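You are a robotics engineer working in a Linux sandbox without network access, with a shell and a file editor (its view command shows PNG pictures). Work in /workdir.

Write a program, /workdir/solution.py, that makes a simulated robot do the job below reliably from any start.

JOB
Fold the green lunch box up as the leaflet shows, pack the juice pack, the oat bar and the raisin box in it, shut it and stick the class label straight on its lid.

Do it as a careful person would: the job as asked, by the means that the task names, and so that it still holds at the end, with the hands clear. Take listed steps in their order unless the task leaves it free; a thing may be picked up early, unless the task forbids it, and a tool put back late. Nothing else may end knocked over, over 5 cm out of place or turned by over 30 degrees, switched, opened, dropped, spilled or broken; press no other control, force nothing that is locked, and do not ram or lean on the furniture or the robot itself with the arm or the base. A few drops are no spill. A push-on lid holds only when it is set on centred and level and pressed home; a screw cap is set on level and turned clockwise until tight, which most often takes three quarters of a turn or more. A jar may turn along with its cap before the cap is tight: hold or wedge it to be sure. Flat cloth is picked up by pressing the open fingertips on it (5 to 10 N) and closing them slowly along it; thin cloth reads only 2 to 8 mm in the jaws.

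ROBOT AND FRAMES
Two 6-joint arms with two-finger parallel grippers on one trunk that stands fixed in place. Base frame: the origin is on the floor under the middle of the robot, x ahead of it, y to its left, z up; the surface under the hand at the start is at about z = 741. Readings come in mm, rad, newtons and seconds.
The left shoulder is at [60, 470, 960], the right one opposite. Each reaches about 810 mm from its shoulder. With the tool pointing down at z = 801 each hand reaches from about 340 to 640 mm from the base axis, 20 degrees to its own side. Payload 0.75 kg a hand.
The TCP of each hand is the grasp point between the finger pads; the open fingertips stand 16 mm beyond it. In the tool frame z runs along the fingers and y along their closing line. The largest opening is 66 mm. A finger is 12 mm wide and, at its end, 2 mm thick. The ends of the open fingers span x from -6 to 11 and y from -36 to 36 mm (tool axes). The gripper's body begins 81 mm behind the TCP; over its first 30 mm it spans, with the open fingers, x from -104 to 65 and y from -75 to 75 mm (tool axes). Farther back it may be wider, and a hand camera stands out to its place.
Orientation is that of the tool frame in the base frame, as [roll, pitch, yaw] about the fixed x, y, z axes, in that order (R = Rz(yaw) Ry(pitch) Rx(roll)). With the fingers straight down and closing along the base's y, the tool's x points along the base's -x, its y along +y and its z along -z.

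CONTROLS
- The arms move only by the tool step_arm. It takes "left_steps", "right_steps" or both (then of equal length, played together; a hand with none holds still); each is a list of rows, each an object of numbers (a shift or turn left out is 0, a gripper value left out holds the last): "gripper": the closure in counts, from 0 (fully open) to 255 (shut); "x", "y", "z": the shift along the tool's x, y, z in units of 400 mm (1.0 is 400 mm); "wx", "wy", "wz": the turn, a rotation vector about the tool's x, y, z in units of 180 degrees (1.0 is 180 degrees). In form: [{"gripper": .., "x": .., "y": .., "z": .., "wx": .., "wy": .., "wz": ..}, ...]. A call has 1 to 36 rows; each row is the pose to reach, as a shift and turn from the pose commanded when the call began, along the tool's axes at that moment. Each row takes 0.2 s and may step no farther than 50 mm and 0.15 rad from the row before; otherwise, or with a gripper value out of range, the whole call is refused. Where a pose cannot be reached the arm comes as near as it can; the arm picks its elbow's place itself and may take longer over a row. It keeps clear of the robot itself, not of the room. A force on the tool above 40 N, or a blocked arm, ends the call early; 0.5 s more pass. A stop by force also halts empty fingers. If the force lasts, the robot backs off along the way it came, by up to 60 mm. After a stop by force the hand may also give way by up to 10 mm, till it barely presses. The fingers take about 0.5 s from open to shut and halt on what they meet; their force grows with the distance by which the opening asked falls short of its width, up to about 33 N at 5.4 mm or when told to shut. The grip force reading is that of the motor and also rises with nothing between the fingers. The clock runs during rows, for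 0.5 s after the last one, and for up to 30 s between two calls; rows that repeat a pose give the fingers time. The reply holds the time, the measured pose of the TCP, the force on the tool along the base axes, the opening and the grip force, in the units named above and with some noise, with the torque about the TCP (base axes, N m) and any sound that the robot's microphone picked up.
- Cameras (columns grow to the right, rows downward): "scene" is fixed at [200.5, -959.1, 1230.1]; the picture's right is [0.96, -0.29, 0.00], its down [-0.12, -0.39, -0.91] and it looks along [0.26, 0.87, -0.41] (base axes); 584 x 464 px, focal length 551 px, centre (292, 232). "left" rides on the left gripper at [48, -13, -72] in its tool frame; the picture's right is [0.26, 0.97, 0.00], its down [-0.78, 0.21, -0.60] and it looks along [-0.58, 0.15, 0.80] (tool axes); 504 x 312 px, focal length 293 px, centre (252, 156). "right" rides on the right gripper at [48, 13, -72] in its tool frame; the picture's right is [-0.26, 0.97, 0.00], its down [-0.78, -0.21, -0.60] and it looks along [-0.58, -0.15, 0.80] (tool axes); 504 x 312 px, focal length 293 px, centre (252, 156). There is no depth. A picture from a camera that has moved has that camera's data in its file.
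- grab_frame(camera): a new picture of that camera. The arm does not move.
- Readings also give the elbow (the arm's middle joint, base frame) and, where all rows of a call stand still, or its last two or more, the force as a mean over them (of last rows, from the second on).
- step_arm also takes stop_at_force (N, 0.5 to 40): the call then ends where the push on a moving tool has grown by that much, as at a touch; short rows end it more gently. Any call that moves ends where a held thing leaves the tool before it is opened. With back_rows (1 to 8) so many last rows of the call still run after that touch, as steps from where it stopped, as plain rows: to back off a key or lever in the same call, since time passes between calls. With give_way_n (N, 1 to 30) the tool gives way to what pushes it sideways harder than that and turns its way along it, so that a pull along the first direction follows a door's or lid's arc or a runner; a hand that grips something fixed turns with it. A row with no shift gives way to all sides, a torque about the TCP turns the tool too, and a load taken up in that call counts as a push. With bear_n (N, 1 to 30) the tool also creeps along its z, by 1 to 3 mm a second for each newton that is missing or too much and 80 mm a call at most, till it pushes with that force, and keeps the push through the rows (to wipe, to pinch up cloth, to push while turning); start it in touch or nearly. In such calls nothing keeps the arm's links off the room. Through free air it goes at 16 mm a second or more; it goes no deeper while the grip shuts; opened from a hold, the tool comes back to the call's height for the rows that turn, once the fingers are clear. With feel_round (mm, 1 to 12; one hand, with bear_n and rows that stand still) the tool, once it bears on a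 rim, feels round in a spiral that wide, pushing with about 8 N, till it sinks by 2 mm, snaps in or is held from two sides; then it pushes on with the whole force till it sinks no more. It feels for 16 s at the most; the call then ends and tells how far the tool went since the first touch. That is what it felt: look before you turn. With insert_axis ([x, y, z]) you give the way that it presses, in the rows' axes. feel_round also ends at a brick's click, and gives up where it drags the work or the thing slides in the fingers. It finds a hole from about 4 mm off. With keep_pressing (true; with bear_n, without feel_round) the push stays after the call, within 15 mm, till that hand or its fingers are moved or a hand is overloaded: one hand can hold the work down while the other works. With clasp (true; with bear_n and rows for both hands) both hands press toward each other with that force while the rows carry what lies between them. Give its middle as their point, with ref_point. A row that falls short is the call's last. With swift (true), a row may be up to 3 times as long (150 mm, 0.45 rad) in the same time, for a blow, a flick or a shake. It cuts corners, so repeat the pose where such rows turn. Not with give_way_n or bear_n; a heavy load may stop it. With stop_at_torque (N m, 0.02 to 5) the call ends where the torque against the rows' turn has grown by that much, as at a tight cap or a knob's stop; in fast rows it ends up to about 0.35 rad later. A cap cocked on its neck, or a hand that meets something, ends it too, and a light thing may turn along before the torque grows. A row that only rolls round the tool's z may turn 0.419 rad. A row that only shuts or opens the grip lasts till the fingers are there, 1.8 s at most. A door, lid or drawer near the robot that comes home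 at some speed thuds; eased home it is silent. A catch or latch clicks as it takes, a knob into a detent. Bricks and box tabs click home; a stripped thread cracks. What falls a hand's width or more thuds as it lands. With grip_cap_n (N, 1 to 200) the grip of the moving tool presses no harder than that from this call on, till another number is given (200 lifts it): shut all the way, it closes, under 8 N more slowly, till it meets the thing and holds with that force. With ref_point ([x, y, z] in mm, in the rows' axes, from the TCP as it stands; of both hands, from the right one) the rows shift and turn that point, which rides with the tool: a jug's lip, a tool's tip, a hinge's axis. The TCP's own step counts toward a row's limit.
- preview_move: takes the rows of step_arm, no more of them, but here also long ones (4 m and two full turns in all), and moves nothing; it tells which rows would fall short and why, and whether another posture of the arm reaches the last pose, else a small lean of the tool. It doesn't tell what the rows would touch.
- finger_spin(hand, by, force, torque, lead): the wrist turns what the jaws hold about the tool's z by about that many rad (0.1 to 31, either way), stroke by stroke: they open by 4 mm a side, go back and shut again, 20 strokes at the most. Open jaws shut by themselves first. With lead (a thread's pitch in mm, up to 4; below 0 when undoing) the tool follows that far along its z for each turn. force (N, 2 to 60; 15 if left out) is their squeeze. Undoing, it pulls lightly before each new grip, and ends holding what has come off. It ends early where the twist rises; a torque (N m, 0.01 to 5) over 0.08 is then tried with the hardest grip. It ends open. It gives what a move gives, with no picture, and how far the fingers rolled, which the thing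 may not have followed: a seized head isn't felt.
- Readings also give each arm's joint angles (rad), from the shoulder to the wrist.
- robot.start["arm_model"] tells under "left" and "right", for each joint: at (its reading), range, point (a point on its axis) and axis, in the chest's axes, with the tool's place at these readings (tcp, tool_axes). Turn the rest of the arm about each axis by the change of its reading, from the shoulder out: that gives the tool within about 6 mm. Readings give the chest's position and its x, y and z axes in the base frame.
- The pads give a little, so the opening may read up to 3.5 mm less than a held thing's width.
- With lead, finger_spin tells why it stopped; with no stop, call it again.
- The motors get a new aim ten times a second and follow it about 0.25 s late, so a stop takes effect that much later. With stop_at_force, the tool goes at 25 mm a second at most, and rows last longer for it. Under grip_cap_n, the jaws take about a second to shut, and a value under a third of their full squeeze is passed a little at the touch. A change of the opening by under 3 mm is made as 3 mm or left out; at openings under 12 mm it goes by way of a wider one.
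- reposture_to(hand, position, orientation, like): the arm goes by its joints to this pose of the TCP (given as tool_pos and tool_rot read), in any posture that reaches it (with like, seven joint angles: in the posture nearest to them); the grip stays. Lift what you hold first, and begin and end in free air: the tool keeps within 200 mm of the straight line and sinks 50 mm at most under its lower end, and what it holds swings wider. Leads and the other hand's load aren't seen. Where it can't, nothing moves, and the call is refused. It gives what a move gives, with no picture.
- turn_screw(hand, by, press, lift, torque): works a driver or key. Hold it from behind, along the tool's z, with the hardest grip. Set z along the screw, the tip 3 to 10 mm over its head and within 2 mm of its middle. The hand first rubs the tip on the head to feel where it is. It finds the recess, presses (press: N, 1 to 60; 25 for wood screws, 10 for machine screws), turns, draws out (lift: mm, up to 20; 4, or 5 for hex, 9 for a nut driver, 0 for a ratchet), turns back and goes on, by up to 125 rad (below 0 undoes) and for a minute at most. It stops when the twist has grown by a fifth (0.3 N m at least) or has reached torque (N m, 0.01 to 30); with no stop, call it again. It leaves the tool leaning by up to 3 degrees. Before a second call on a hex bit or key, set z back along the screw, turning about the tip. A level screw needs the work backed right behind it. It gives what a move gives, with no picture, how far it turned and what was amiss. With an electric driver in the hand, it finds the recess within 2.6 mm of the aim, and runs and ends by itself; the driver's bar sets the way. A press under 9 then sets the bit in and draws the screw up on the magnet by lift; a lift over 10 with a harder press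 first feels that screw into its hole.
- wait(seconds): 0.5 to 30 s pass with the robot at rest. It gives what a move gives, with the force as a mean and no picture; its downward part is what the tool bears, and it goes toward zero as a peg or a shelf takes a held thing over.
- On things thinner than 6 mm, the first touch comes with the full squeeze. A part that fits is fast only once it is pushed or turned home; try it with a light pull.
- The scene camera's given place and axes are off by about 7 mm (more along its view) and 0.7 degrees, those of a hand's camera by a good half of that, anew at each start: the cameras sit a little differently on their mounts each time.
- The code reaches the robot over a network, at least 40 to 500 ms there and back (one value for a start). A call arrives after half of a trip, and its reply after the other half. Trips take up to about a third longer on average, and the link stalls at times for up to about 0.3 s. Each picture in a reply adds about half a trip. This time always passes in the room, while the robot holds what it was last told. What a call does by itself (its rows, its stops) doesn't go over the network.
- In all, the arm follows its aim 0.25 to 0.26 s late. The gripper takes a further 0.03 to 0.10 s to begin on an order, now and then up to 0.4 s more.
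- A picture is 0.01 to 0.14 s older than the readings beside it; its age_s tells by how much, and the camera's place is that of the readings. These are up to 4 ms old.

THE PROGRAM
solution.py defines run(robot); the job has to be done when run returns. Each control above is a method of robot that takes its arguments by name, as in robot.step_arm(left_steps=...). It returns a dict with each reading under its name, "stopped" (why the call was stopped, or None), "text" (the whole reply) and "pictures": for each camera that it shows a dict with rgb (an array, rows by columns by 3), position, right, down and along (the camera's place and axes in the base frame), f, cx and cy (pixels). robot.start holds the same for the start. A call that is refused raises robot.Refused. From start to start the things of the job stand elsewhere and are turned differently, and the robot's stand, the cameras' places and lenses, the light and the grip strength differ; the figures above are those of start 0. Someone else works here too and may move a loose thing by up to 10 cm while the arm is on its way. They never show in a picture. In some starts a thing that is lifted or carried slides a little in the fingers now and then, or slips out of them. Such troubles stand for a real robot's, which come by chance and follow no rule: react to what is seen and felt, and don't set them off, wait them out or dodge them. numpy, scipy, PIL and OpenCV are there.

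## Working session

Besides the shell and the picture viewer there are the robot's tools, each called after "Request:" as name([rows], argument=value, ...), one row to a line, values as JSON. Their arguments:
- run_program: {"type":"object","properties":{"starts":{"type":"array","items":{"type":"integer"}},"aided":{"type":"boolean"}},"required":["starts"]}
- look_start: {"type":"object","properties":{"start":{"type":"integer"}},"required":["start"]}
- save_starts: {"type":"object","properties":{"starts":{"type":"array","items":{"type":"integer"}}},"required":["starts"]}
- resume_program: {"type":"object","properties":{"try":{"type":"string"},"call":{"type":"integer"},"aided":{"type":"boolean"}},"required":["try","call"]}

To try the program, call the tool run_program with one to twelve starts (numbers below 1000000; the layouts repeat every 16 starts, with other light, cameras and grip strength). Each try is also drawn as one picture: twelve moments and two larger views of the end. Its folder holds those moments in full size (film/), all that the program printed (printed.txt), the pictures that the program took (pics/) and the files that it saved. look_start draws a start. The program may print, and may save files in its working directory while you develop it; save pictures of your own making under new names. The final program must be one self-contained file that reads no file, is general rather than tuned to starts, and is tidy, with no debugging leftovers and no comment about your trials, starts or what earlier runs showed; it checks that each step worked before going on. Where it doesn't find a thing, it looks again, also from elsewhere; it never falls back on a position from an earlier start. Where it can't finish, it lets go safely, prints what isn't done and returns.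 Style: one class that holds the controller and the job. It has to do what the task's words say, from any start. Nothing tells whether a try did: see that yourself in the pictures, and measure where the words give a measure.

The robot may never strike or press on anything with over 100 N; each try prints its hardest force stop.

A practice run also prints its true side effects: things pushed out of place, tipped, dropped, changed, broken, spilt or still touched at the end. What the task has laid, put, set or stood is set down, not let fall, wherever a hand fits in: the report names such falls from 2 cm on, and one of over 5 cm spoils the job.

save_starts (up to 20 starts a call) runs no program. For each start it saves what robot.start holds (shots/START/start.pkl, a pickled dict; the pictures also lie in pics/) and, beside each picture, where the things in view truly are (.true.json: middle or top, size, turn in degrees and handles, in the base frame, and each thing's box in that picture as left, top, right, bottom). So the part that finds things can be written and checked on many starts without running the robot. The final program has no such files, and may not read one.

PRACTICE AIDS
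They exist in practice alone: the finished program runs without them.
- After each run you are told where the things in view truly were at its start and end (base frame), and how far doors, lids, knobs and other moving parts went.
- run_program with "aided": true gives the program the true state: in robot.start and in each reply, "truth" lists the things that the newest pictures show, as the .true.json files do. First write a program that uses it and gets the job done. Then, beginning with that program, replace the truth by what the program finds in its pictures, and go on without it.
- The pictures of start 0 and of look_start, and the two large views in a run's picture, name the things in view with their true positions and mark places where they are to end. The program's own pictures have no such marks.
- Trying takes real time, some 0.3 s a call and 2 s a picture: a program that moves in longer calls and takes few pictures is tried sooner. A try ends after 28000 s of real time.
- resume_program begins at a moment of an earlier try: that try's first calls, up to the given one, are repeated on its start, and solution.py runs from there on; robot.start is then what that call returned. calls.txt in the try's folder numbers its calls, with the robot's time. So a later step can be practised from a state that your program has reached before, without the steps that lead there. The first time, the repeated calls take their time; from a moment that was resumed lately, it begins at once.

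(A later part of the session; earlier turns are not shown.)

```bash
cd /workdir/dev; python - <<'E'
from ed import *
sub('40',"None, panels) > 2","None, panels) > 0.5")
sub('60',"(60, tilt), *[(peak, tilt)] * 2, (90, tilt)","(90, tilt / 2), *[(peak, tilt)] * 2, (90, tilt / 2)")
E
sed -i 's/if x<2.5}/if x<1}/' harness.py
cd ..; python dev/build.py 032 end <<'E'
def test(j):
    j.cheat=True; j.verbose=1
    V=choices(side=['left','right'],peak=(145,142),flip=(1,-1),lean=(35,42))
    j.raise_wall('back',V); j.angles(); j.mark('back')
    for n in ('left front ear','right front ear','left back ear','right back ear'):
        V=choices(peak=(145,) if 'front' in n else (130,125),lean=(10,25,40,-5) if 'front' in n else (45,43,48),flip=(1,-1))
        if MOCK and 'back' in n: j.why(partial(j.ear_legs,n),V,[n])
        j.fold_ear(n,V); j.angles(); j.mark(abbr(n))
E
python dev/mock.py 12 | cut -c1-150 | grep -v '^ *now\|MARK'
```

```text
resume 032_start12 115
START 12 cpu 10 pics 26
begin 117 wall_legs ['back'] left left 145 -1 35
begin 127 ear_legs ['left front ear'] left 145 -5 1
begin 137 ear_legs ['right front ear'] left 145 10 1
130 48 1 {'front': 0}
    -180     -90      0        90   now r 429 yaw -47
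260 ...+....++##++........+###########++
310 .........+###+.++.....+##########...
360 ..........+++.+##+....#########+....
410 ............+.+###+..+#######+......
460 ..............++###++######+........
510 ...............++#++++++++..........
560 ............+.......................
begin 147 slide_legs [] left ('front', (35, -112.7), -90, np.float64(63.15809256082728)) 1
slid [-30. -30.  30.] to [378.3 188.6 307.4] {'handle': ('front', (35, -112.7), -90, np.float64(63.15809256082728)), 'flip': 1}
begin 155 ear_legs ['left back ear'] left 130 45 -1
130 48 -1 {'front': 0}
    -180     -90      0        90   now r 425 yaw -11
260 .....++##++........++###########+...
310 ..++.+###+............##########+...
360 ++##+.+++..............+########+...
410 +###+.+..................+#######+..
460 ###++......................+######++
510 +#++.........................+++++++
560 ......+.............................
begin 164 slide_legs [] left ('front', (-35, -112.7), -90, np.float64(63.15809256082728)) 1
slid [-30.  30.  75.] to [348.3 218.6 382.4] {'handle': ('front', (-35, -112.7), -90, np.float64(63.15809256082728)), 'flip': 1}
begin 172 ear_legs ['right back ear'] left 130 45 -1
```

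Request:
resume_program(try="032_start12", call=115, aided=true)

```text
start 12: the program ran to its end; ended at 299 s after 52 calls; force stops 0; side effects: none; picture: runs/033_start12/film.png
truly, at the start (base frame, mm): green lunch box middle [413.0, 209.0, 737.0], turned -55.0 degrees; juice pack middle [436.0, -248.0, 750.0], turned -49.0 degrees; green lunch box inside top [416.0, 212.0, 738.0], turned -55.0 degrees; oat bar middle [576.0, -106.0, 744.0], turned 146.0 degrees; raisin box middle [448.0, -85.0, 744.0], turned 93.0 degrees; class label middle [435.0, 546.0, 811.0], turned -91.0 degrees; green lunch box left back ear middle [410.0, 353.0, 737.0], turned to 0.0 degrees (shut 90.0, open 0.0); green lunch box back wall middle [480.0, 257.0, 737.0], turned to -0.0 degrees (shut 90.0, open 0.0); green lunch box left outer wall middle [339.0, 313.0, 737.0], turned to -0.0 degrees (shut 90.0, open 0.0); green lunch box left wall top middle [320.0, 340.0, 737.0], turned to 0.0 degrees (shut 90.0, open 0.0); green lunch box left lid wing middle [484.0, 393.0, 737.0], turned to 0.0 degrees (shut 90.0, open 0.0); green lunch box lid middle [547.0, 305.0, 737.0], turned to -0.0 degrees (shut 90.0, open 0.0); green lunch box right front ear middle [415.0, 65.0, 737.0], turned to -0.0 degrees (shut 90.0, open 0.0); green lunch box left inner wall middle [302.0, 365.0, 737.0], turned to 0.0 degrees (shut 90.0, open 0.0); green lunch box left front ear middle [277.0, 259.0, 737.0], turned to -0.0 degrees (shut 90.0, open 0.0); green lunch box front wall middle [345.0, 161.0, 737.0], turned to 0.0 degrees (shut 90.0, open 0.0)
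truly, at the end (base frame, mm): green lunch box middle [408.0, 224.0, 737.0], turned -81.0 degrees; juice pack middle [436.0, -248.0, 750.0], turned -49.0 degrees; green lunch box inside top [412.0, 224.0, 738.0], turned -81.0 degrees; oat bar middle [576.0, -106.0, 744.0], turned 146.0 degrees; raisin box middle [448.0, -85.0, 744.0], turned 93.0 degrees; class label middle [435.0, 546.0, 811.0], turned -91.0 degrees; green lunch box right front ear middle [359.0, 96.0, 760.0], turned to -1.2 degrees (shut 90.0, open 0.0); green lunch box right outer wall middle [428.0, 98.0, 737.0], turned to 0.1 degrees (shut 90.0, open 0.0); green lunch box front wall middle [340.0, 213.0, 761.0], turned to 57.7 degrees (shut 90.0, open 0.0); green lunch box right wall top middle [433.0, 66.0, 737.0], turned to 0.0 degrees (shut 90.0, open 0.0); green lunch box right inner wall middle [438.0, 34.0, 737.0], turned to 0.0 degrees (shut 90.0, open 0.0); green lunch box right back ear middle [491.0, 117.0, 762.0], turned to -1.2 degrees (shut 90.0, open 0.0); green lunch box right lid wing middle [520.0, 132.0, 840.0], turned to 0.4 degrees (shut 90.0, open 0.0); green lunch box back wall middle [473.0, 234.0, 764.0], turned to 67.9 degrees (shut 90.0, open 0.0); green lunch box lid middle [503.0, 239.0, 839.0], turned to -0.4 degrees (shut 90.0, open 0.0); green lunch box left front ear middle [343.0, 317.0, 772.0], turned to 71.6 degrees (shut 90.0, open 0.0)
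truly, parts that move: green lunch box left back ear turns from 90 (shut) to 0 (open) degrees: 0 at the start, -15.2 to 25 on the way, 5.3 at the end; green lunch box back wall turns from 90 (shut) to 0 (open) degrees: -0 at the start, -0.1 to 136.9 on the way, 67.9 at the end; green lunch box left outer wall turns from 90 (shut) to 0 (open) degrees: -0 at the start, -0 to 2.6 on the way, 0.5 at the end; green lunch box left wall top turns from 90 (shut) to 0 (open) degrees: 0 at the start, 0 to 0.3 on the way, 0.3 at the end; green lunch box left lid wing turns from 90 (shut) to 0 (open) degrees: 0 at the start, -3.6 to 1 on the way, 1 at the end; green lunch box lid turns from 90 (shut) to 0 (open) degrees: -0 at the start, -0.4 to 0.1 on the way, -0.4 at the end; green lunch box right front ear turns from 90 (shut) to 0 (open) degrees: -0 at the start, -1.2 to -0 on the way, -1.2 at the end; green lunch box left inner wall turns from 90 (shut) to 0 (open) degrees: 0 at the start, 0 to 0.1 on the way, 0.1 at the end
```

```bash
W=170 /workdir/dev/o.sh 'w 30/|w 66/|^obs[0-9]* [0-9]* l ok'
```

```text
# 033_start12
begin 117 wall_legs ['back'] left left 145 -1 35
  mv 119 err [2.  1.5 1.3] F [ 1. 10. -6.] w 0/1.8 33 d[-2.7  3.3 -0. ] 0.6 t1 ba=48 lw=1
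  mv 121 err [-0.4 -0.3 -0.4] F [-0. -6.  3.] w 0/1.8 33 d[-4.2 -0.5  1. ] -0.4 t1 ba=81 lbe=6
obs1 124 sl ok 137/154 mv 5 1 ba:69 | d[-3.4  2.9 -1. ] -0.0 t0 
   now fr=63 ba=70 lbe=5
== MARK back 125 t 250.2 cpu 1
begin 127 ear_legs ['left front ear'] left 145 -5 1
  mv 129 err [-0.7  0.8 -1.1] F [-2. -3.  5.] w 0/2.0 33 d[-3.1  1.8 -1.1] 0.1 t0 lo=1
  mv 131 err [ 0.3 -0.2  1.8] F [ 5.  4. -4.] w 0/1.8 33 d[-3.7  5.  -1.1] 1.1 t0 fr=58 lfe=80 lo=0
obs3 134 sl ok 110/129 mv 5 1 fr:59 | d[-6.4  1.3 -1.1] 0.3 t0 fr=58 lfe=72 lo=0
   now fr=58 ba=68 lfe=72 lbe=5
== MARK lfe 135 t 274.7 cpu 2
obs4 137 l FAIL 46/80 mv 0 0  | d[-6.4  1.3 -1.1] 0.3 t0 fr=58
obs5 139 sl ok 116/156 mv 4 -0  | d[-2.6  0.5 -1.1] 0.4 t0 fr=58
obs6 141 l FAIL 46/78 mv 0 0  | d[-2.6  0.5 -1.1] 0.4 t0 fr=58
obs7 143 sl ok 116/156 mv 0 -0  | d[-2.6  0.4 -1.1] 0.4 t0 fr=58
obs8 145 l FAIL 35/73 mv 0 0  | d[-2.6  0.4 -1.1] 0.4 t0 fr=58
obs9 147 sl ok 115/156 mv 0 0  | d[-2.7  0.6 -1.1] 0.4 t0 fr=58 ba=68 ro=0
obs10 149 l FAIL 47/81 mv 0 0  | d[-2.7  0.6 -1.1] 0.4 t0 fr=58 ba=68 ro=0
obs11 151 sl ok 116/157 mv 0 0  | d[-2.5  0.4 -1.1] 0.4 t0 fr=58 ba=68 ro=0
obs12 153 l FAIL 47/80 mv 0 0  | d[-2.5  0.4 -1.1] 0.4 t0 fr=58 ba=68 ro=0
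obs13 155 sl ok 116/156 mv 0 0  | d[-2.5  0.7 -1.1] 0.4 t0 fr=58 ba=68 ro=0
obs14 157 l FAIL 48/81 mv 0 0  | d[-2.5  0.7 -1.1] 0.4 t0 fr=58 ba=68 ro=0
obs15 159 sl ok 117/157 mv 0 -0  | d[-2.4  0.3 -1.1] 0.4 t0 fr=58 ba=68 ro=0
obs16 161 l FAIL 47/80 mv 0 0  | d[-2.4  0.3 -1.1] 0.4 t0 fr=58 ba=68 ro=0
obs17 163 sl ok 116/156 mv 0 0  | d[-2.4  0.5 -1.1] 0.4 t0 fr=58 ba=68 ro=0
obs18 165 l FAIL 47/81 mv 0 0  | d[-2.4  0.5 -1.1] 0.4 t0 fr=58 ba=68 ro=0
obs19 167 sl ok 117/158 mv 0 -0  | d[-2.5  0.2 -1.2] 0.4 t0 fr=58 ba=68 ro=0
test:1181 fold_ear:1077 begin:1143 begin:821 Setback('the hand cannot get at the box')
== MARK end 167 t 297.4 cpu 8
```

```bash
cd /workdir; python dev/ov.py 033 1.5 2 5
```

```text
(no output)
```

View /tmp/m.png

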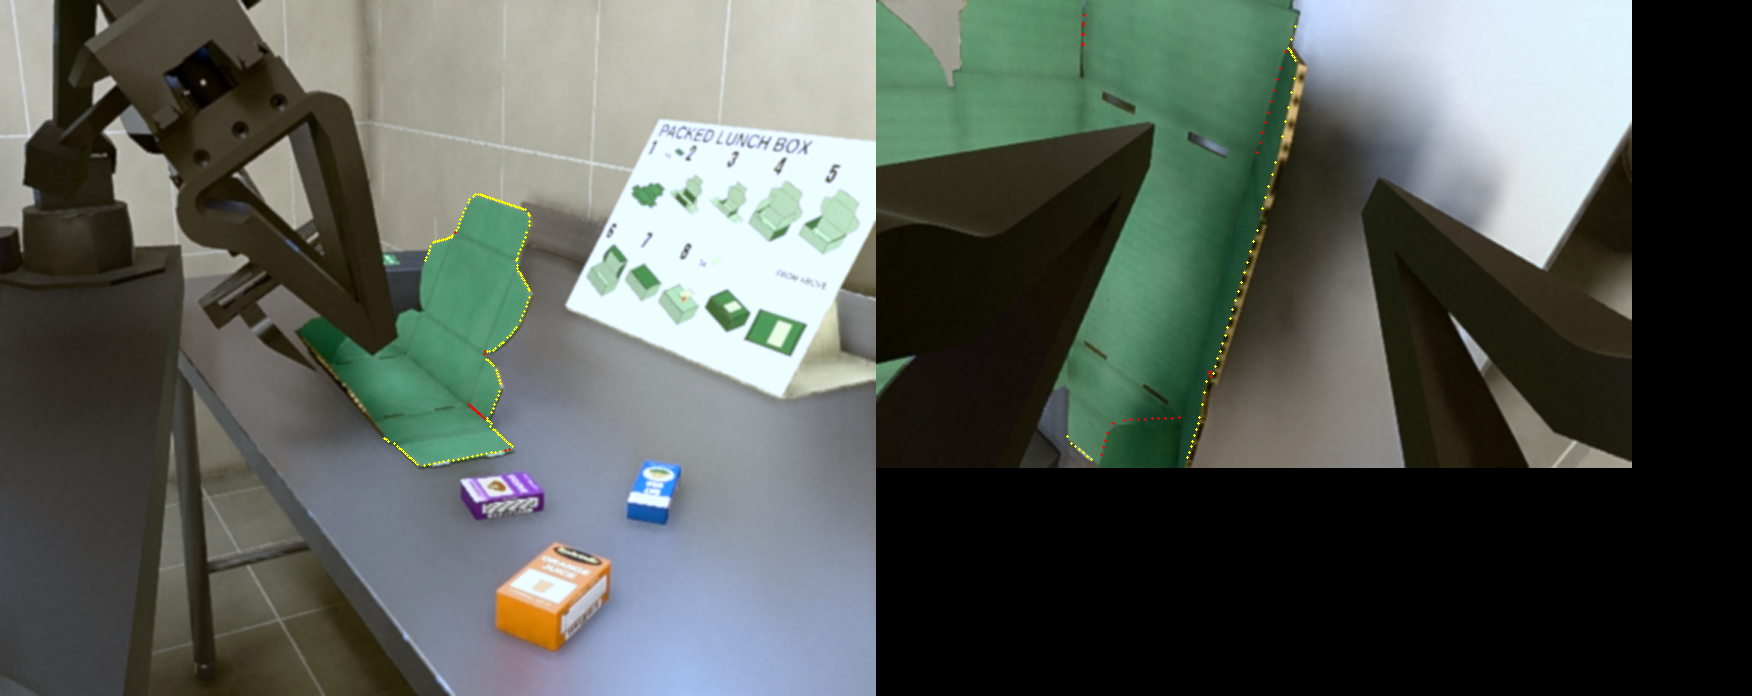

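```bash
cd /workdir/dev; python - <<'E'
from ed import *
put('30','''
    def edges(self, view, state, names):
        """Points on those rims of the panels' green faces that stand out, with their pixels and normals in the picture."""
        eye = self.eye(view, state)[0][:3, 3]
        poses = self.panel_poses(state)
        parts = []
        for name in names:
            panel, pose = self.panels[name], poses[name]
            inside = apply(inv(pose), eye)[2] > CARD / 2
            used = panel.cut | (not inside and abs(state[panel.index]) > 45) & (panel.outward @ panel.out < -0.99)
            outward = panel.outward[used] @ pose[:3, :3].T
            moved_by = np.zeros((used.sum(), STATES))
            moved_by[:, list(range(CREASES.start)) + panel.chain] = 1
            near, far = (apply(pose, panel.rim[used] + face * CARD * Z) for face in (inside, not inside))
            parts.append((near, far, outward, np.cross(outward, pose[:3, 2]), moved_by))
        points, far, outward, along, moved_by = (np.vstack(part) for part in zip(*parts))
        pixels, behind, inner, ahead = self.project(view, np.array([points, far, points - 25 * outward, points + along]), state)
        normals = unit(ahead - pixels)[:, ::-1] * (1, -1)
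        depth = ((pixels - inner) * normals).sum(1)
        normals *= np.sign(depth)[:, None]
        distinct = self.sample(self.silhouette(view, state), (pixels + 3.5 * normals)[None])[0] == 0
        distinct |= ((behind - pixels) * normals).sum(1) > 1.2
        kept = np.flatnonzero(distinct & self.in_picture(view, pixels) & (np.abs(depth) > 3) & (norm(points - eye, axis=1) > 45))
        both = np.vstack([points[kept], points[kept] - outward[kept] * 75 / np.abs(depth[kept, None])])
        covered = self.hidden(eye, both + 0.5 * unit(eye - both), self.box_bodies(state)).reshape(2, -1).any(0)
        kept = kept[~covered & ~self.screened(view, points[kept], state)]
        weights = np.minimum(1, norm(ahead - pixels, axis=1))
        return points[kept], pixels[kept], normals[kept], weights[kept], moved_by[kept]
''')
put('60','''
    def side_legs(self, side, flip, pitch, y, curl=168):
        """Curls a side wall up by its edge, changes over to one fingertip on its back and pushes it down inside."""
        names = [f'{side} {part}' for part in ('outer', 'top', 'inner')]
        x, inner = SIDES[side], names[-1]
        now = vec(*map(self.angle, names))
        start = now + (0, 0, max(39 - now.sum(), 0))
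        keys = through((*start, 0), (*np.maximum(start + 4, (20, 20, 45)), 0), (*curl * vec(0.37, 0.315, 0.315), 0), (63, 55, 56, 100))
        legs = self.grip_legs(inner, (221 * x, y), 90 - x * (90 + pitch), flip,
                              [self.pose_of(inner, dict(zip(names, key))) for key in keys], keys[:, 3], depth=16)
        at = self.across(names[0], -x * y, flip, x * pitch, self.footing())

        def pushing(angles, lean, opening=None):
            pose = inv(self.footing()) @ self.pose_of(inner, dict(zip(names, angles)))
            spot = apply(pose, vec(210 * x, 0, 0)) - self.panels[names[0]].pivot
            return at(vec(x * spot[0], spot[2]), lean, opening or min(58 * cos(angles[0]) + 7 - x * spot[0], OPEN), INNER)

        del legs['leave']
        legs['swap'] = [pushing((63, 55, 56), 74, 5), pushing((64, 56, 56), 104, 5), pushing((65, 56, 57), 104, OPEN)]
        legs['push'] = [pushing((80, 58, 58), 96), pushing((88, 63, 63), 90), pushing((90, 70, 70), 90), pushing((90, 78, 78), 90)]
        legs['squeeze'] = [at(vec(-3.4, 13), 90, 0)]
        legs['leave'] = [at(vec(-3.4, height), 90, 36) for height in (13, 110)]
        return legs
''')
E
cd ..; python dev/build.py 025 end <<'E'
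def test(j):
    j.true_table(12); j.cheat=True
    j.pinch('front',(40,-40))
    j.raise_wall('front',choices(side=list(SIDES),peak=(170,),flip=(1,-1))); j.angles(); j.mark('front')
    j.pinch('left back ear',(78,),24); j.angles(); j.mark('ear')
    while j.angle('back')<62: j.raise_wall('back',choices(side=['left'],peak=(145,142),flip=(1,-1),lean=(35,42))); j.angles()
    j.mark('back')
    for n in ('left front ear','left back ear'):
        V=choices(peak=(148,) if 'front' in n else (130,125),lean=(10,25,-5) if 'front' in n else (45,43,48),flip=(1,-1))
        j.fold_ear(n,V); j.angles(); j.mark(abbr(n))
    j.pinch('left inner',(-15,)); j.angles(); j.mark('inner')
    if MOCK: j.why(partial(j.side_legs,'left'),choices(flip=(1,-1),pitch=(0,12,24),y=(-12,)),j.carried_by('left outer'))
E
python dev/mock.py 12 | cut -c1-150 | grep -v '^ *now\|MARK'
```

```text
resume 025_start12 23
START 12 cpu 8 pics 36
begin 25 pinch_legs ['front'] left 50 2.4 40 0 1
begin 38 wall_legs ['front'] left right 170 1
begin 48 pinch_legs ['left back ear'] left 50 2.4 78 0 1
begin 61 pinch_legs ['left back ear'] left 50 2.0 78 0 1
begin 75 slide_legs [] left ('front', (35, -112.7), -90, np.float64(91.6)) 1
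slid [  0.   0. -15.] to [410.7 206.2 290.2] {'handle': ('front', (35, -112.7), -90, np.float64(91.6)), 'flip': 1}
begin 83 wall_legs ['back'] left left 145 -1 35
begin 94 ear_legs ['left front ear'] left 148 -5 -1
begin 104 slide_legs [] left ('front', (35, -112.7), -90, np.float64(91.6)) 1
slid [  0. -30.  30.] to [410.7 176.2 320.2] {'handle': ('front', (35, -112.7), -90, np.float64(91.6)), 'flip': 1}
begin 112 ear_legs ['left back ear'] left 130 43 -1
begin 121 pinch_legs ['left inner'] left 50 2.4 -15 12 1
1 0 -12 {'front': 1}
1 12 -12 {'front': -3}
-1 0 -12 {'front': -2, 'lid': -14, 'flap': -3, 'left wing': -5}
1 24 -12 {'front': -15, 'table': -4}
-1 12 -12 {'front': -4}
-1 24 -12 {'front': -15, 'table': -5}
    -180     -90      0        90   now r 457 yaw 0
```

Request:
resume_program(try="025_start12", call=23, aided=true)

```text
start 12: the program ran to its end; ended at 148 s after 61 calls; force stops 3, the hardest at 48 N; side effects: lunch box back is still touched; picture: runs/034_start12/film.png
truly, at the start (base frame, mm): green lunch box middle [413.0, 209.0, 737.0], turned -55.0 degrees; juice pack middle [436.0, -248.0, 750.0], turned -49.0 degrees; green lunch box inside top [416.0, 212.0, 738.0], turned -55.0 degrees; oat bar middle [576.0, -106.0, 744.0], turned 146.0 degrees; raisin box middle [448.0, -85.0, 744.0], turned 93.0 degrees; class label middle [435.0, 546.0, 811.0], turned -91.0 degrees; green lunch box left back ear middle [410.0, 353.0, 737.0], turned to 0.0 degrees (shut 90.0, open 0.0); green lunch box back wall middle [480.0, 257.0, 737.0], turned to -0.0 degrees (shut 90.0, open 0.0); green lunch box left outer wall middle [339.0, 313.0, 737.0], turned to -0.0 degrees (shut 90.0, open 0.0); green lunch box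 left wall top middle [320.0, 340.0, 737.0], turned to 0.0 degrees (shut 90.0, open 0.0); green lunch box left lid wing middle [484.0, 393.0, 737.0], turned to 0.0 degrees (shut 90.0, open 0.0); green lunch box lid middle [547.0, 305.0, 737.0], turned to -0.0 degrees (shut 90.0, open 0.0); green lunch box right front ear middle [415.0, 65.0, 737.0], turned to -0.0 degrees (shut 90.0, open 0.0); green lunch box left inner wall middle [302.0, 365.0, 737.0], turned to 0.0 degrees (shut 90.0, open 0.0); green lunch box left front ear middle [277.0, 259.0, 737.0], turned to -0.0 degrees (shut 90.0, open 0.0); green lunch box front wall middle [345.0, 161.0, 737.0], turned to 0.0 degrees (shut 90.0, open 0.0)
truly, at the end (base frame, mm): green lunch box middle [428.0, 213.0, 737.0], turned -55.0 degrees; juice pack middle [436.0, -248.0, 750.0], turned -49.0 degrees; oat bar middle [576.0, -106.0, 744.0], turned 146.0 degrees; raisin box middle [448.0, -85.0, 744.0], turned 93.0 degrees; green lunch box left back ear middle [426.0, 356.0, 744.0], turned to 18.4 degrees (shut 90.0, open 0.0); green lunch box left outer wall middle [354.0, 317.0, 737.0], turned to 0.1 degrees (shut 90.0, open 0.0); green lunch box left wall top middle [335.0, 343.0, 737.0], turned to 0.0 degrees (shut 90.0, open 0.0); green lunch box back wall middle [495.0, 262.0, 737.0], turned to 0.1 degrees (shut 90.0, open 0.0); green lunch box left inner wall middle [317.0, 369.0, 737.0], turned to 0.0 degrees (shut 90.0, open 0.0); green lunch box left front ear middle [310.0, 275.0, 764.0], turned to -1.3 degrees (shut 90.0, open 0.0); green lunch box lid middle [562.0, 309.0, 737.0], turned to 0.1 degrees (shut 90.0, open 0.0); green lunch box front wall middle [379.0, 178.0, 765.0], turned to 77.0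 degrees (shut 90.0, open 0.0); green lunch box tuck flap middle [625.0, 354.0, 737.0], turned to -0.0 degrees (shut 90.0, open 0.0); label feeder middle [478.0, 545.0, 773.0], turned -91.0 degrees; green lunch box right back ear middle [563.0, 164.0, 737.0], turned to 0.2 degrees (shut 90.0, open 0.0); green lunch box right lid wing middle [625.0, 221.0, 737.0], turned to 0.0 degrees (shut 90.0, open 0.0)
truly, parts that move: green lunch box left back ear turns from 90 (shut) to 0 (open) degrees: 0 at the start, 0 to 44.6 on the way, 18.4 at the end; green lunch box back wall turns from 90 (shut) to 0 (open) degrees: -0 at the start, -1.4 to 2.7 on the way, 0.1 at the end; green lunch box left outer wall turns from 90 (shut) to 0 (open) degrees: -0 at the start, -0 to 0.4 on the way, 0.1 at the end; green lunch box left wall top turns from 90 (shut) to 0 (open) degrees: 0 at the start, 0 to 0 on the way, 0 at the end; green lunch box left lid wing turns from 90 (shut) to 0 (open) degrees: 0 at the start, 0 to 0.5 on the way, 0.5 at the end; green lunch box lid turns from 90 (shut) to 0 (open) degrees: -0 at the start, -0 to 2 on the way, 0.1 at the end; green lunch box right front ear turns from 90 (shut) to 0 (open) degrees: -0 at the start, -3.8 to -0 on the way, -1.3 at the end; green lunch box left inner wall turns from 90 (shut) to 0 (open) degrees: 0 at the start, 0 to 0 on the way, 0 at the end
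```

```bash
W=150 /workdir/dev/o.sh '^obs[0-9]* [0-9]* l ok'
```

```text
# 034_start12
begin 25 pinch_legs ['front'] left 50 2.4 40 0 1
obs1 32 sl ok 155/170 mv 4 -0 fr:5 | d[-2.3  2.6 -0.4] 0.4 t0 
begin 34 pinch_legs ['front'] left 50 2.0 40 0 1
  ! 38 stopped in row 9 (left hand): the force on the tool passed its limit at 41 N (the readings are from after the 
obs3 41 sl ok 157/171 mv 2 0 fr:11 | d[-1.7  3.8 -0.4] 0.3 t0 
begin 44 pinch_legs ['front'] left 50 2.8 40 0 1
obs5 51 sl ok 121/128 mv 3 -0  | d[-2.1  2.6 -0.4] 0.5 t0 
begin 53 wall_legs ['front'] left right 170 1
obs7 60 sl ok 162/175 mv 5 0 fr:77 | d[-0.9  1.8 -0.3] 1.1 t0 
   now fr=77
== MARK front 61 t 116.0 cpu 3
begin 63 pinch_legs ['left back ear'] left 40 2.4 78 0 1
  ! 69 stopped in row 7 (left hand): the force on the tool passed its limit at 44 N (the readings are from after the 
obs9 72 sl ok 167/181 mv 5 -0 lbe:9 | d[-2.8  2.6 -0.4] 1.0 t0 lbe=0 lo=0
begin 75 pinch_legs ['left back ear'] left 40 2.0 78 0 1
  ! 84 stopped in row 2 (left hand): the force on the tool passed its limit at 48 N (the readings are from after the 
test:1204 pinch:969 move:1159 move:323 drive:298 Setback('stopped in row 2 (left hand): the force on the tool passed its limit at 48 N (the readings a
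== MARK end 84 t 148.1 cpu 4
```

```bash
cd /workdir/dev; python - <<'E'
from ed import *
sub('10',"np.linspace(self.push, push, len(qs) + 1)","np.linspace(push and self.push, push, len(qs) + 1)")
put('60','''
    def pinch_legs(self, name, tilt, dip, squeeze=4.2, **place):
        at = self.across(name, base=self.footing(), **place)
        length, angle = self.panels[name].length, max(self.angle(name), 0)
        slant = min(angle + dip, 16)
        lean = 90 + angle - slant
        heel = vec(-4.6, CARD / 2)
        span = length * (cos(slant) - 0.06 * sin(slant)) - heel[0]
        wide = min(span + 4, OPEN)
        return dict(enter=[at(heel + polar(height, lean), lean, wide, INNER) for height in (75, 6 + length * sin(slant))],
                    touch=[at(heel + polar(1, lean), lean, wide, INNER)],
                    press=[at(heel, lean, wide, INNER)],
                    lift=[at(heel, a, span - squeeze - 3.3 * ((a - lean + 6) // 20), INNER)
                          for a in (lean, lean, *spread(lean, 90 + tilt, 7.6))],
                    leave=[at(heel + (0, 3), 85 + tilt, span - 4, INNER), at(heel + (0, 6), 110, wide, INNER),
                           at(heel + (15, 0) + polar(80, 110), 110, OPEN, INNER)])
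''')
sub('60',"""                self.move(legs['squeeze'] * 2 + legs['lift'], swing=8, push=push)""","""                self.move(legs['lift'], swing=8, push=0.7 * push)""")
sub('60',"push = 25 if self.angle(name) < 5 else 16","push = 22 if self.angle(name) < 5 else 16")
E
cd ..; python dev/build.py 025 end <<'E'
def trial(j,name,along,push=22,**k):
    legs=j.begin(partial(j.pinch_legs,name),choices(tilt=[48,40],along=along,pitch=[0,12,-12],flip=[1,-1],**{a:[b] for a,b in k.items()}),j.carried_by(name),may_shift=False)
    j.move(legs['enter'],stride=15); j.settle(legs['enter'][-1],1.2); j.move(legs['touch'],stride=4); j.move(legs['press'],dwell=2,push=push)
    P=j.panels[name]
    def st():
        T=inv(j.footing())@j.tool(); f=j.variant['flip']; a,b=(apply(T,TIP+s*f*j.width()/2*Y) for s in(1,-1))
        return '[A%.1f,%.1f Bz%.1f w%.1f f%.0f F%.0f a%.0f]'%((a-P.pivot)@P.out,a[2],b[2],j.width(),j.reply[j.hand+'_gripper_force'],norm(j.reply[j.hand+'_contact_force']),j.robot.truth[TN[name]]['now'])
    o=[st()]
    try: j.move(legs['lift'][:2],push=push); o.append(st()); j.move(legs['lift'][3:],swing=8,push=.7*push)
    except Setback: o.append('stop')
    o.append(st()); j.move(legs['leave']); j.snap('scene')
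    print('  ',*o,'rest',j.robot.truth[TN[name]]['now'])
    j.review([([name],0,50)])
def test(j):
    j.true_table(12); j.cheat=True
    for name,along in (('left inner',[0]),('left front ear',[-78]),('left back ear',[78]),('left wing',[178]),('right front ear',[78]),('right back ear',[-78]),('flap',[-40]),('front',[40])):
        try: trial(j,name,along,dip=2.4 if name in('front','flap','left inner') else 2.7)
        except Setback as e: print(name,e)
E
```

```text
resume 025_start12 23
```

Request:
resume_program(try="025_start12", call=23, aided=true)

```text
start 12: the program ran to its end; ended at 164 s after 82 calls; force stops 0; side effects: none; picture: runs/035_start12/film.png
truly, at the start (base frame, mm): green lunch box middle [413.0, 209.0, 737.0], turned -55.0 degrees; juice pack middle [436.0, -248.0, 750.0], turned -49.0 degrees; green lunch box inside top [416.0, 212.0, 738.0], turned -55.0 degrees; oat bar middle [576.0, -106.0, 744.0], turned 146.0 degrees; raisin box middle [448.0, -85.0, 744.0], turned 93.0 degrees; class label middle [435.0, 546.0, 811.0], turned -91.0 degrees; green lunch box left back ear middle [410.0, 353.0, 737.0], turned to 0.0 degrees (shut 90.0, open 0.0); green lunch box back wall middle [480.0, 257.0, 737.0], turned to -0.0 degrees (shut 90.0, open 0.0); green lunch box left outer wall middle [339.0, 313.0, 737.0], turned to -0.0 degrees (shut 90.0, open 0.0); green lunch box left wall top middle [320.0, 340.0, 737.0], turned to 0.0 degrees (shut 90.0, open 0.0); green lunch box left lid wing middle [484.0, 393.0, 737.0], turned to 0.0 degrees (shut 90.0, open 0.0); green lunch box lid middle [547.0, 305.0, 737.0], turned to -0.0 degrees (shut 90.0, open 0.0); green lunch box right front ear middle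 [415.0, 65.0, 737.0], turned to -0.0 degrees (shut 90.0, open 0.0); green lunch box left inner wall middle [302.0, 365.0, 737.0], turned to 0.0 degrees (shut 90.0, open 0.0); green lunch box left front ear middle [277.0, 259.0, 737.0], turned to -0.0 degrees (shut 90.0, open 0.0); green lunch box front wall middle [345.0, 161.0, 737.0], turned to 0.0 degrees (shut 90.0, open 0.0)
truly, at the end (base frame, mm): green lunch box middle [420.0, 200.0, 737.0], turned -55.0 degrees; juice pack middle [436.0, -248.0, 750.0], turned -49.0 degrees; green lunch box inside top [423.0, 202.0, 739.0], turned -55.0 degrees; oat bar middle [576.0, -106.0, 744.0], turned 146.0 degrees; raisin box middle [448.0, -85.0, 744.0], turned 93.0 degrees; green lunch box front wall middle [353.0, 152.0, 738.0], turned to 3.6 degrees (shut 90.0, open 0.0); green lunch box left front ear middle [286.0, 248.0, 747.0], turned to 22.1 degrees (shut 90.0, open 0.0); green lunch box left outer wall middle [346.0, 303.0, 737.0], turned to 0.3 degrees (shut 90.0, open 0.0); green lunch box left wall top middle [327.0, 330.0, 737.0], turned to -0.8 degrees (shut 90.0, open 0.0); green lunch box right front ear middle [422.0, 57.0, 745.0], turned to 16.1 degrees (shut 90.0, open 0.0); green lunch box back wall middle [488.0, 248.0, 737.0], turned to -0.5 degrees (shut 90.0, open 0.0); green lunch box left inner wall middle [310.0, 354.0, 748.0], turned to 21.6 degrees (shut 90.0, open 0.0); green lunch box left back ear middle [419.0, 342.0, 746.0], turned to 20.9 degrees (shut 90.0, open 0.0); green lunch box right outer wall middle [494.0, 96.0, 737.0], turned to 0.1 degrees (shut 90.0, open 0.0); green lunch box right wall top middle [513.0, 69.0, 737.0], turned to 0.0 degrees (shut 90.0, open 0.0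); green lunch box right back ear middle [555.0, 150.0, 737.0], turned to 0.1 degrees (shut 90.0, open 0.0)
truly, parts that move: green lunch box left back ear turns from 90 (shut) to 0 (open) degrees: 0 at the start, 0 to 50.6 on the way, 20.9 at the end; green lunch box back wall turns from 90 (shut) to 0 (open) degrees: -0 at the start, -0.5 to -0 on the way, -0.5 at the end; green lunch box left outer wall turns from 90 (shut) to 0 (open) degrees: -0 at the start, -0.4 to 0.5 on the way, 0.3 at the end; green lunch box left wall top turns from 90 (shut) to 0 (open) degrees: 0 at the start, -0.9 to 0.3 on the way, -0.8 at the end; green lunch box left lid wing turns from 90 (shut) to 0 (open) degrees: 0 at the start, 0 to 42.2 on the way, 16.2 at the end; green lunch box lid turns from 90 (shut) to 0 (open) degrees: -0 at the start, -0.1 to 0.2 on the way, -0.1 at the end; green lunch box right front ear turns from 90 (shut) to 0 (open) degrees: -0 at the start, -0 to 42.2 on the way, 16.1 at the end; green lunch box left inner wall turns from 90 (shut) to 0 (open) degrees: 0 at the start, -0.1 to 50.9 on the way, 21.6 at the end
```

```bash
W=150 /workdir/dev/o.sh
```

```text
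# 035_start12
begin 25 pinch_legs ['left inner'] left 48 0 12 1 2.4
   [A-5.3,5.1 Bz2.1 w66.0 f0 F23 a0] [A-2.4,4.9 Bz2.4 w59.8 f6 F27 a-0] [A-2.6,6.8 Bz45.5 w51.5 f0 F27 a51] rest 21.7
begin 37 pinch_legs ['left front ear'] left 48 -78 0 1 2.7
   [A-5.2,3.2 Bz0.4 w59.0 f1 F18 a0] [A-2.6,2.8 Bz1.0 w55.0 f13 F28 a1] [A0.2,5.2 Bz39.9 w46.0 f4 F29 a51] rest 22.1
begin 48 pinch_legs ['left back ear'] left 48 78 0 1 2.7
   [A-4.5,4.3 Bz1.4 w59.2 f1 F21 a0] [A-2.6,4.2 Bz1.9 w54.0 f10 F27 a1] [A-2.4,6.5 Bz40.2 w45.2 f1 F26 a51] rest 21.0
begin 60 pinch_legs ['left wing'] left 40 178 0 1 2.7
   [A-5.9,4.8 Bz1.8 w58.0 f0 F20 a0] [A-3.9,4.7 Bz2.4 w54.0 f13 F27 a1] [A-1.7,6.2 Bz35.2 w45.2 f5 F28 a42] rest 16.2
begin 71 pinch_legs ['right front ear'] left 40 78 -12 1 2.7
   [A-5.0,4.5 Bz2.0 w58.8 f0 F19 a0] [A-5.4,3.2 Bz0.9 w52.2 f5 F16 a0] [A-6.3,5.4 Bz35.0 w46.2 f6 F9 a42] rest 16.1
right back ear the hand cannot get at the box
begin 83 pinch_legs ['flap'] left 48 -40 0 -1 2.4
   [A-5.0,5.0 Bz2.6 w66.0 f0 F21 a0] [A-3.3,5.0 Bz2.8 w57.5 f8 F15 a0] [A-2.4,4.9 Bz39.5 w46.8 f0 F20 a5] rest 4.9
begin 95 pinch_legs ['front'] left 48 40 0 1 2.4
   [A-4.5,3.7 Bz0.7 w65.8 f0 F25 a0] [A-4.3,3.4 Bz0.6 w61.5 f9 F27 a0] [A1.1,4.2 Bz41.4 w50.2 f0 F21 a0] rest 3.6
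== MARK end 105 t 163.0 cpu 6
```

```bash
cd /workdir/dev; python - <<'E'
from ed import *
sub('60',"grip=[self.at_tip(first @ shift(reach * Z), 9), lead[0]]","grip=[self.at_tip(blend(first @ shift(reach * Z), poses[0] @ grip, 0.7), 9), lead[0]]")
put('60','''
    def wall_legs(self, name, side, peak, flip, lean=0):
        x, ear = SIDES[side], f'{side} back ear'
        rest = self.spring_back(peak) + 4
        if name == 'front':
            over = [(140, 0), (154, 20), (peak, 60), (peak, 60)]
            angles, slacks = through((max(self.angle(name), 38), 0), *over, *over[::-1], (rest, 0)).T
            return self.grip_legs(name, (35 * x, -112.7), -90 + x * lean, flip, [self.pose_of(name, {name: a}) for a in angles], slacks)
        start = max(self.angle(name) + 3, 18)
        keys = (start, max(self.angle(ear), 64 - 1.2 * start)), (90, 5), *[(peak, -12)] * 3, (rest, 5)
        return self.grip_legs(ear, (133 * x, 102), 90 - x * lean, flip, [self.pose_of(ear, {name: a, ear: e}) for a, e in through(*keys)], depth=22)
''')
sub('60',"(a - lean + 6) // 20","(a - lean + 15) // 22")
E
cd ..; python dev/build.py 025 end <<'E'
def test(j):
    j.true_table(12); j.cheat=True
    j.pinch('front',(40,-40))
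    j.raise_wall('front',choices(side=list(SIDES),peak=(172,),flip=(1,-1))); j.angles(); j.mark('front')
    j.pinch('left back ear',(78,),27); j.angles(); j.mark('ear'); j.verbose=1
    for _ in range(3):
        if j.angle('back')<62: j.raise_wall('back',choices(side=['left'],peak=(145,142),flip=(1,-1),lean=(35,42))); j.angles()
    j.mark('back'); j.verbose=0
    for n in ('left front ear','left back ear'):
        V=choices(peak=(148,) if 'front' in n else (130,125),lean=(10,25,-5) if 'front' in n else (45,43,48),flip=(1,-1))
        j.fold_ear(n,V); j.angles(); j.mark(abbr(n))
    j.pinch('left inner',(-15,)); j.angles(); j.mark('inner')
    j.why(partial(j.side_legs,'left'),choices(flip=(1,),pitch=(0,-6,6),y=(-12,)),j.carried_by('left outer'))
E
python dev/mock.py 12 | cut -c1-150 | grep -v '^ *now\|MARK\|^begin\|^slid'
```

```text
resume 025_start12 23
START 12 cpu 7 pics 33
1 0 -12 {'front': 1}
1 6 -12 {'front': -1}
    -180     -90      0        90   now r 435 yaw -27
260 ......................+++++###+.....
310 ......................++#####+......
360 ......................+#####+.......
410 ......................+####+........
460 .......................+++#.........
510 ..........................+.........
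```

Request:
resume_program(try="025_start12", call=23, aided=true)

```text
start 12: the program ran to its end; ended at 308 s after 133 calls; force stops 0; side effects: none; picture: runs/036_start12/film.png
truly, at the start (base frame, mm): green lunch box middle [413.0, 209.0, 737.0], turned -55.0 degrees; juice pack middle [436.0, -248.0, 750.0], turned -49.0 degrees; green lunch box inside top [416.0, 212.0, 738.0], turned -55.0 degrees; oat bar middle [576.0, -106.0, 744.0], turned 146.0 degrees; raisin box middle [448.0, -85.0, 744.0], turned 93.0 degrees; class label middle [435.0, 546.0, 811.0], turned -91.0 degrees; green lunch box left back ear middle [410.0, 353.0, 737.0], turned to 0.0 degrees (shut 90.0, open 0.0); green lunch box back wall middle [480.0, 257.0, 737.0], turned to -0.0 degrees (shut 90.0, open 0.0); green lunch box left outer wall middle [339.0, 313.0, 737.0], turned to -0.0 degrees (shut 90.0, open 0.0); green lunch box left wall top middle [320.0, 340.0, 737.0], turned to 0.0 degrees (shut 90.0, open 0.0); green lunch box left lid wing middle [484.0, 393.0, 737.0], turned to 0.0 degrees (shut 90.0, open 0.0); green lunch box lid middle [547.0, 305.0, 737.0], turned to -0.0 degrees (shut 90.0, open 0.0); green lunch box right front ear middle [415.0, 65.0, 737.0], turned to -0.0 degrees (shut 90.0, open 0.0); green lunch box left inner wall middle [302.0, 365.0, 737.0], turned to 0.0 degrees (shut 90.0, open 0.0); green lunch box left front ear middle [277.0, 259.0, 737.0], turned to -0.0 degrees (shut 90.0, open 0.0); green lunch box front wall middle [345.0, 161.0, 737.0], turned to 0.0 degrees (shut 90.0, open 0.0)
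truly, at the end (base frame, mm): green lunch box middle [373.0, 97.0, 737.0], turned -111.0 degrees; juice pack middle [436.0, -248.0, 750.0], turned -49.0 degrees; green lunch box inside top [376.0, 96.0, 738.0], turned -111.0 degrees; oat bar middle [576.0, -106.0, 744.0], turned 146.0 degrees; raisin box middle [448.0, -86.0, 744.0], turned 96.0 degrees; green lunch box left inner wall middle [441.0, 273.0, 750.0], turned to 26.8 degrees (shut 90.0, open 0.0); green lunch box left wall top middle [430.0, 246.0, 737.0], turned to 0.0 degrees (shut 90.0, open 0.0); green lunch box left front ear middle [373.0, 206.0, 769.0], turned to 72.1 degrees (shut 90.0, open 0.0); green lunch box left back ear middle [455.0, 178.0, 771.0], turned to 64.4 degrees (shut 90.0, open 0.0); green lunch box left outer wall middle [419.0, 216.0, 737.0], turned to 0.0 degrees (shut 90.0, open 0.0); green lunch box left lid wing middle [512.0, 159.0, 834.0], turned to -9.9 degrees (shut 90.0, open 0.0); green lunch box front wall middle [316.0, 119.0, 765.0], turned to 76.0 degrees (shut 90.0, open 0.0); green lunch box back wall middle [435.0, 73.0, 763.0], turned to 63.4 degrees (shut 90.0, open 0.0); green lunch box lid middle [470.0, 60.0, 835.0], turned to -0.8 degrees (shut 90.0, open 0.0); green lunch box tuck flap middle [503.0, 47.0, 904.0], turned to 0.0 degrees (shut 90.0, open 0.0); label feeder middle [478.0, 545.0, 773.0], turned -91.0 degrees
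truly, parts that move: green lunch box left back ear turns from 90 (shut) to 0 (open) degrees: 0 at the start, -5.4 to 70.5 on the way, 64.4 at the end; green lunch box back wall turns from 90 (shut) to 0 (open) degrees: -0 at the start, -0 to 139.2 on the way, 63.4 at the end; green lunch box left outer wall turns from 90 (shut) to 0 (open) degrees: -0 at the start, -0 to 2.7 on the way, 0 at the end; green lunch box left wall top turns from 90 (shut) to 0 (open) degrees: 0 at the start, -0.9 to 2.9 on the way, 0 at the end; green lunch box left lid wing turns from 90 (shut) to 0 (open) degrees: 0 at the start, -26.1 to 1.4 on the way, -9.9 at the end; green lunch box lid turns from 90 (shut) to 0 (open) degrees: -0 at the start, -4.6 to 0.5 on the way, -0.8 at the end; green lunch box right front ear turns from 90 (shut) to 0 (open) degrees: -0 at the start, -4.4 to 0.3 on the way, -1.2 at the end; green lunch box left inner wall turns from 90 (shut) to 0 (open) degrees: 0 at the start, 0 to 58.9 on the way, 26.8 at the end
```

```bash
W=150 /workdir/dev/o.sh '^obs[0-9]* [0-9]* l ok|w 30/|w 66/'
```

```text
# 036_start12
begin 25 pinch_legs ['front'] left 50 2.4 40 0 1
obs1 33 sl ok 155/170 mv 4 -0 fr:2 | d[-2.8  2.8 -0.4] 0.2 t0 
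begin 35 pinch_legs ['front'] left 50 2.0 40 0 1
obs3 42 sl ok 121/130 mv 2 0  | d[-2.2  3.5 -0.4] -0.2 t0 
begin 44 wall_legs ['front'] left right 172 1
obs5 51 sl ok 162/176 mv 7 0 fr:77 | d[-0.7  1.9 -0.4] 0.4 t0 
   now fr=78
== MARK front 52 t 104.0 cpu 3
begin 54 pinch_legs ['left back ear'] left 50 2.4 78 0 1
obs7 62 sl ok 158/173 mv 5 -0  | d[-2.2  2.2 -0.5] 0.1 t0 
begin 64 pinch_legs ['left back ear'] left 40 2.0 78 0 1
obs9 72 sl ok 166/180 mv 5 -0 lbe:26 | d[-2.6  2.6 -0.4] 0.1 t0 fr=78
begin 74 pinch_legs ['left back ear'] left 40 2.8 78 0 1
obs11 81 sl ok 160/174 mv 6 0 lbe:28 | d[-2.4  1.3 -0.3] 0.4 t0 fr=77 lfe=-1 lo=0 lt=1
   now fr=77 lbe=27
== MARK ear 82 t 145.5 cpu 6
begin 84 slide_legs [] left ('front', (35, -112.7), -90, np.float64(77.4)) 1
  mv 86 err [-1.4  1.4 -2.2] F [-3.  1.  2.] w 0/2.2 33 d[-2.6  4.3 -0.3] 0.8 t0 lfe=-1 lbe=27 lo=0
  mv 87 err [ 0.7 -0.5 -0. ] F [10. -1. -4.] w 0/2.2 33 d[  4.1 -39.    0.7] -13.2 t1 lfe=-1 lbe=27 lo=0
obs13 90 sl ok 132/141 mv 1 0 fr:74 | d[-1.5  0.9 -0.3] 1.0 t0 fr=77 lbe=27 lo=0 rbe=0
slid [-30. -30. -15.] to [402.4 176.3 291.6] {'handle': ('front', (35, -112.7), -90, np.float64(77.4)), 'flip': 1}
begin 92 slide_legs [] left ('front', (35, -112.7), -90, np.float64(74.43943365640737)) 1
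  mv 94 err [-1.2  0.4 -1.1] F [-5. -1.  3.] w 0/2.2 32 d[-1.3  1.1 -0.3] 1.2 t0 lbe=27 lo=0 rbe=0
  mv 95 err [-0.   0.7 -0.1] F [ 8.  1. -5.] w 0/2.2 33 d[-11.2 -26.2   0.7] -13.8 t0 lbe=27 lo=0 rbe=0
obs15 98 sl ok 117/124 mv 2 0 fr:73 | d[-2.1  2.3 -0.2] 0.8 t0 fr=74 lo=0 lt=1 rbe=0
slid [-30.   0. -15.] to [372.7 177.2 277. ] {'handle': ('front', (35, -112.7), -90, np.float64(74.43943365640737)), 'flip': 1}
begin 101 wall_legs ['back'] left left 145 1 35
  mv 103 err [0.3 0.2 2.3] F [ 2. 11. -5.] w 0/2.0 33 d[-13.9 -19.8   1.8] -6.3 t2 fr=74 ba=7 lfe=-1 lbe=44
  mv 105 err [2.3 5.6 6.1] F [-0. -4. 10.] w 0/1.8 33 d[ 1.   2.4 10.8] -3.3 t5 ba=83 li=-5 lfe=-1 lbe=10 lo=3 lt=3 lw=-16
obs17 108 sl ok 117/127 mv 5 -2 ba:70 | d[-4.1  1.1 -0.2] 0.7 t0 lbe=11 lw=-10
   now fr=74 ba=70 lbe=11 lw=-10
== MARK back 109 t 212.1 cpu 17
begin 111 ear_legs ['left front ear'] left 148 -5 1
obs19 118 sl ok 102/116 mv 8 -1 fr:68 | d[-6.8  2.   0. ] 0.8 t0 lfe=72
   now fr=67 ba=68 lfe=72 lbe=11 lw=-10
== MARK lfe 119 t 238.4 cpu 18
begin 121 slide_legs [] left ('front', (35, -112.7), -90, np.float64(68.30348678673607)) 1
obs21 127 sl ok 91/96 mv 5 0 fr:66 | d[-2.2 -0.8 -0.2] 0.4 t0 
slid [  0. -60. -30.] to [376.5 103.  244.2] {'handle': ('front', (35, -112.7), -90, np.float64(68.30348678673607)), 'flip': 1}
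begin 129 ear_legs ['left back ear'] left 130 45 -1
obs23 135 sl ok 116/121 mv 2 1 lbe:64 | d[-4.6 -0.2 -0.4] -0.1 t0 
   now fr=66 ba=64 lfe=72 lbe=65 lw=-10
== MARK lbe 136 t 278.2 cpu 23
begin 138 pinch_legs ['left inner'] left 40 2.4 -15 0 -1
obs25 145 sl ok 73/78 mv 9 1 fr:72 li:15 | d[-5.5 -1.4 -0.4] -0.5 t0 fr=75
begin 147 pinch_legs ['left inner'] left 40 2.0 -15 0 -1
obs27 155 sl ok 83/87 mv 6 1 li:27 | d[-5.1 -0.3 -0.4] 0.4 t0 
   now fr=76 ba=63 lfe=72 lbe=64 li=27 lw=-10
== MARK inner 156 t 306.2 cpu 25
    -180     -90      0        90   now r 490 yaw -61
260 ....................+#########+.....
310 ....................+########+......
360 ....................++######+.......
410 ......................+####+........
460 .......................+++#.........
510 ..........................+.........
== MARK end 156 t 306.2 cpu 25
```

```bash
cd /workdir; cat > /tmp/t.py <<'E'
def roll(j,side,V):
    if MOCK: j.why(partial(j.side_legs,side),V,j.carried_by(side+' outer'))
    L=j.begin(partial(j.side_legs,side),V,j.carried_by(side+' outer')); j.mark('ready')
    def st(tag):
        T=j.robot.truth; b=T['green lunch box']
        print(tag,'w%.1f'%j.width(),'box',apply(inv(j.footing()),vec(*b['centre']))[:2].round(),b['tilt'],*['%s=%.0f'%(abbr(n),T[TN[n]]['now']) for n in TN if n in('front','back') or side in n and 'wing' not in n])
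    j.move(L['enter'],stride=12); j.move(L['grip'],stride=8,dwell=2); st('grip')
    k=sum(w==0 for _,w in L['lead'])
    for tag,way,o in [('curl',L['lead'][:k],{}),('slack',L['lead'][k:],{}),('swap',L['swap'],dict(stride=10))]+[('push',[w],dict(stride=6)) for w in L['push']]+[('squeeze',L['squeeze'],dict(stride=8,dwell=3)),('leave',L['leave'],{})]:
        j.move(way,**o); j.snap('scene'); j.snap(j.hand); st(tag)
E
(cat /tmp/t.py; cat <<'E'
def test(j):
    j.cheat=True
    roll(j,'left',choices(flip=(1,-1),pitch=(0,20),y=(-8,),curl=(145,)))
E
) | python dev/build.py 036 inner; python dev/mock.py 12 | cut -c1-150 | grep -v '^push\|MARK'
```

```text
resume 036_start12 156
START 12 cpu 1 pics 19
    -180     -90      0        90   now r 490 yaw -61
260 ......+#######++...+##########+.....
310 .......+#######+...+#########.......
360 ........+######+...#########........
410 ........++#####+..+########+........
460 .........######+..++++####+.........
510 .........+####++.....+++##..........
560 ..........+##+......................
610 ...........++.......................
begin 158 side_legs ['left'] left -1 0 -8 145
grip w2.2 box [-5. -0.] 0 fr=76 ba=63 lfe=72 lbe=64 lo=0 lt=0 li=27
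curl w2.2 box [-5. -0.] 0 fr=76 ba=63 lfe=72 lbe=64 lo=0 lt=0 li=27
slack w26.7 box [-5. -0.] 0 fr=76 ba=63 lfe=72 lbe=64 lo=0 lt=0 li=27
swap w66.0 box [-5. -0.] 0 fr=76 ba=63 lfe=72 lbe=64 lo=0 lt=0 li=27
squeeze w2.2 box [-5. -0.] 0 fr=76 ba=63 lfe=72 lbe=64 lo=0 lt=0 li=27
leave w36.0 box [-5. -0.] 0 fr=76 ba=63 lfe=72 lbe=64 lo=0 lt=0 li=27
```

```bash
cd /workdir; (cat /tmp/t.py; cat <<'E'
def test(j):
    j.cheat=True
    roll(j,'left',choices(flip=(-1,),pitch=(14,),y=(-6,),curl=(150,)))
E
) | python dev/build.py 036 inner; python dev/mock.py 12 | cut -c1-150 | grep 'begin\|slid\|Setb'
```

```text
resume 036_start12 156
begin 158 side_legs ['left'] left -1 14 -6 150
```

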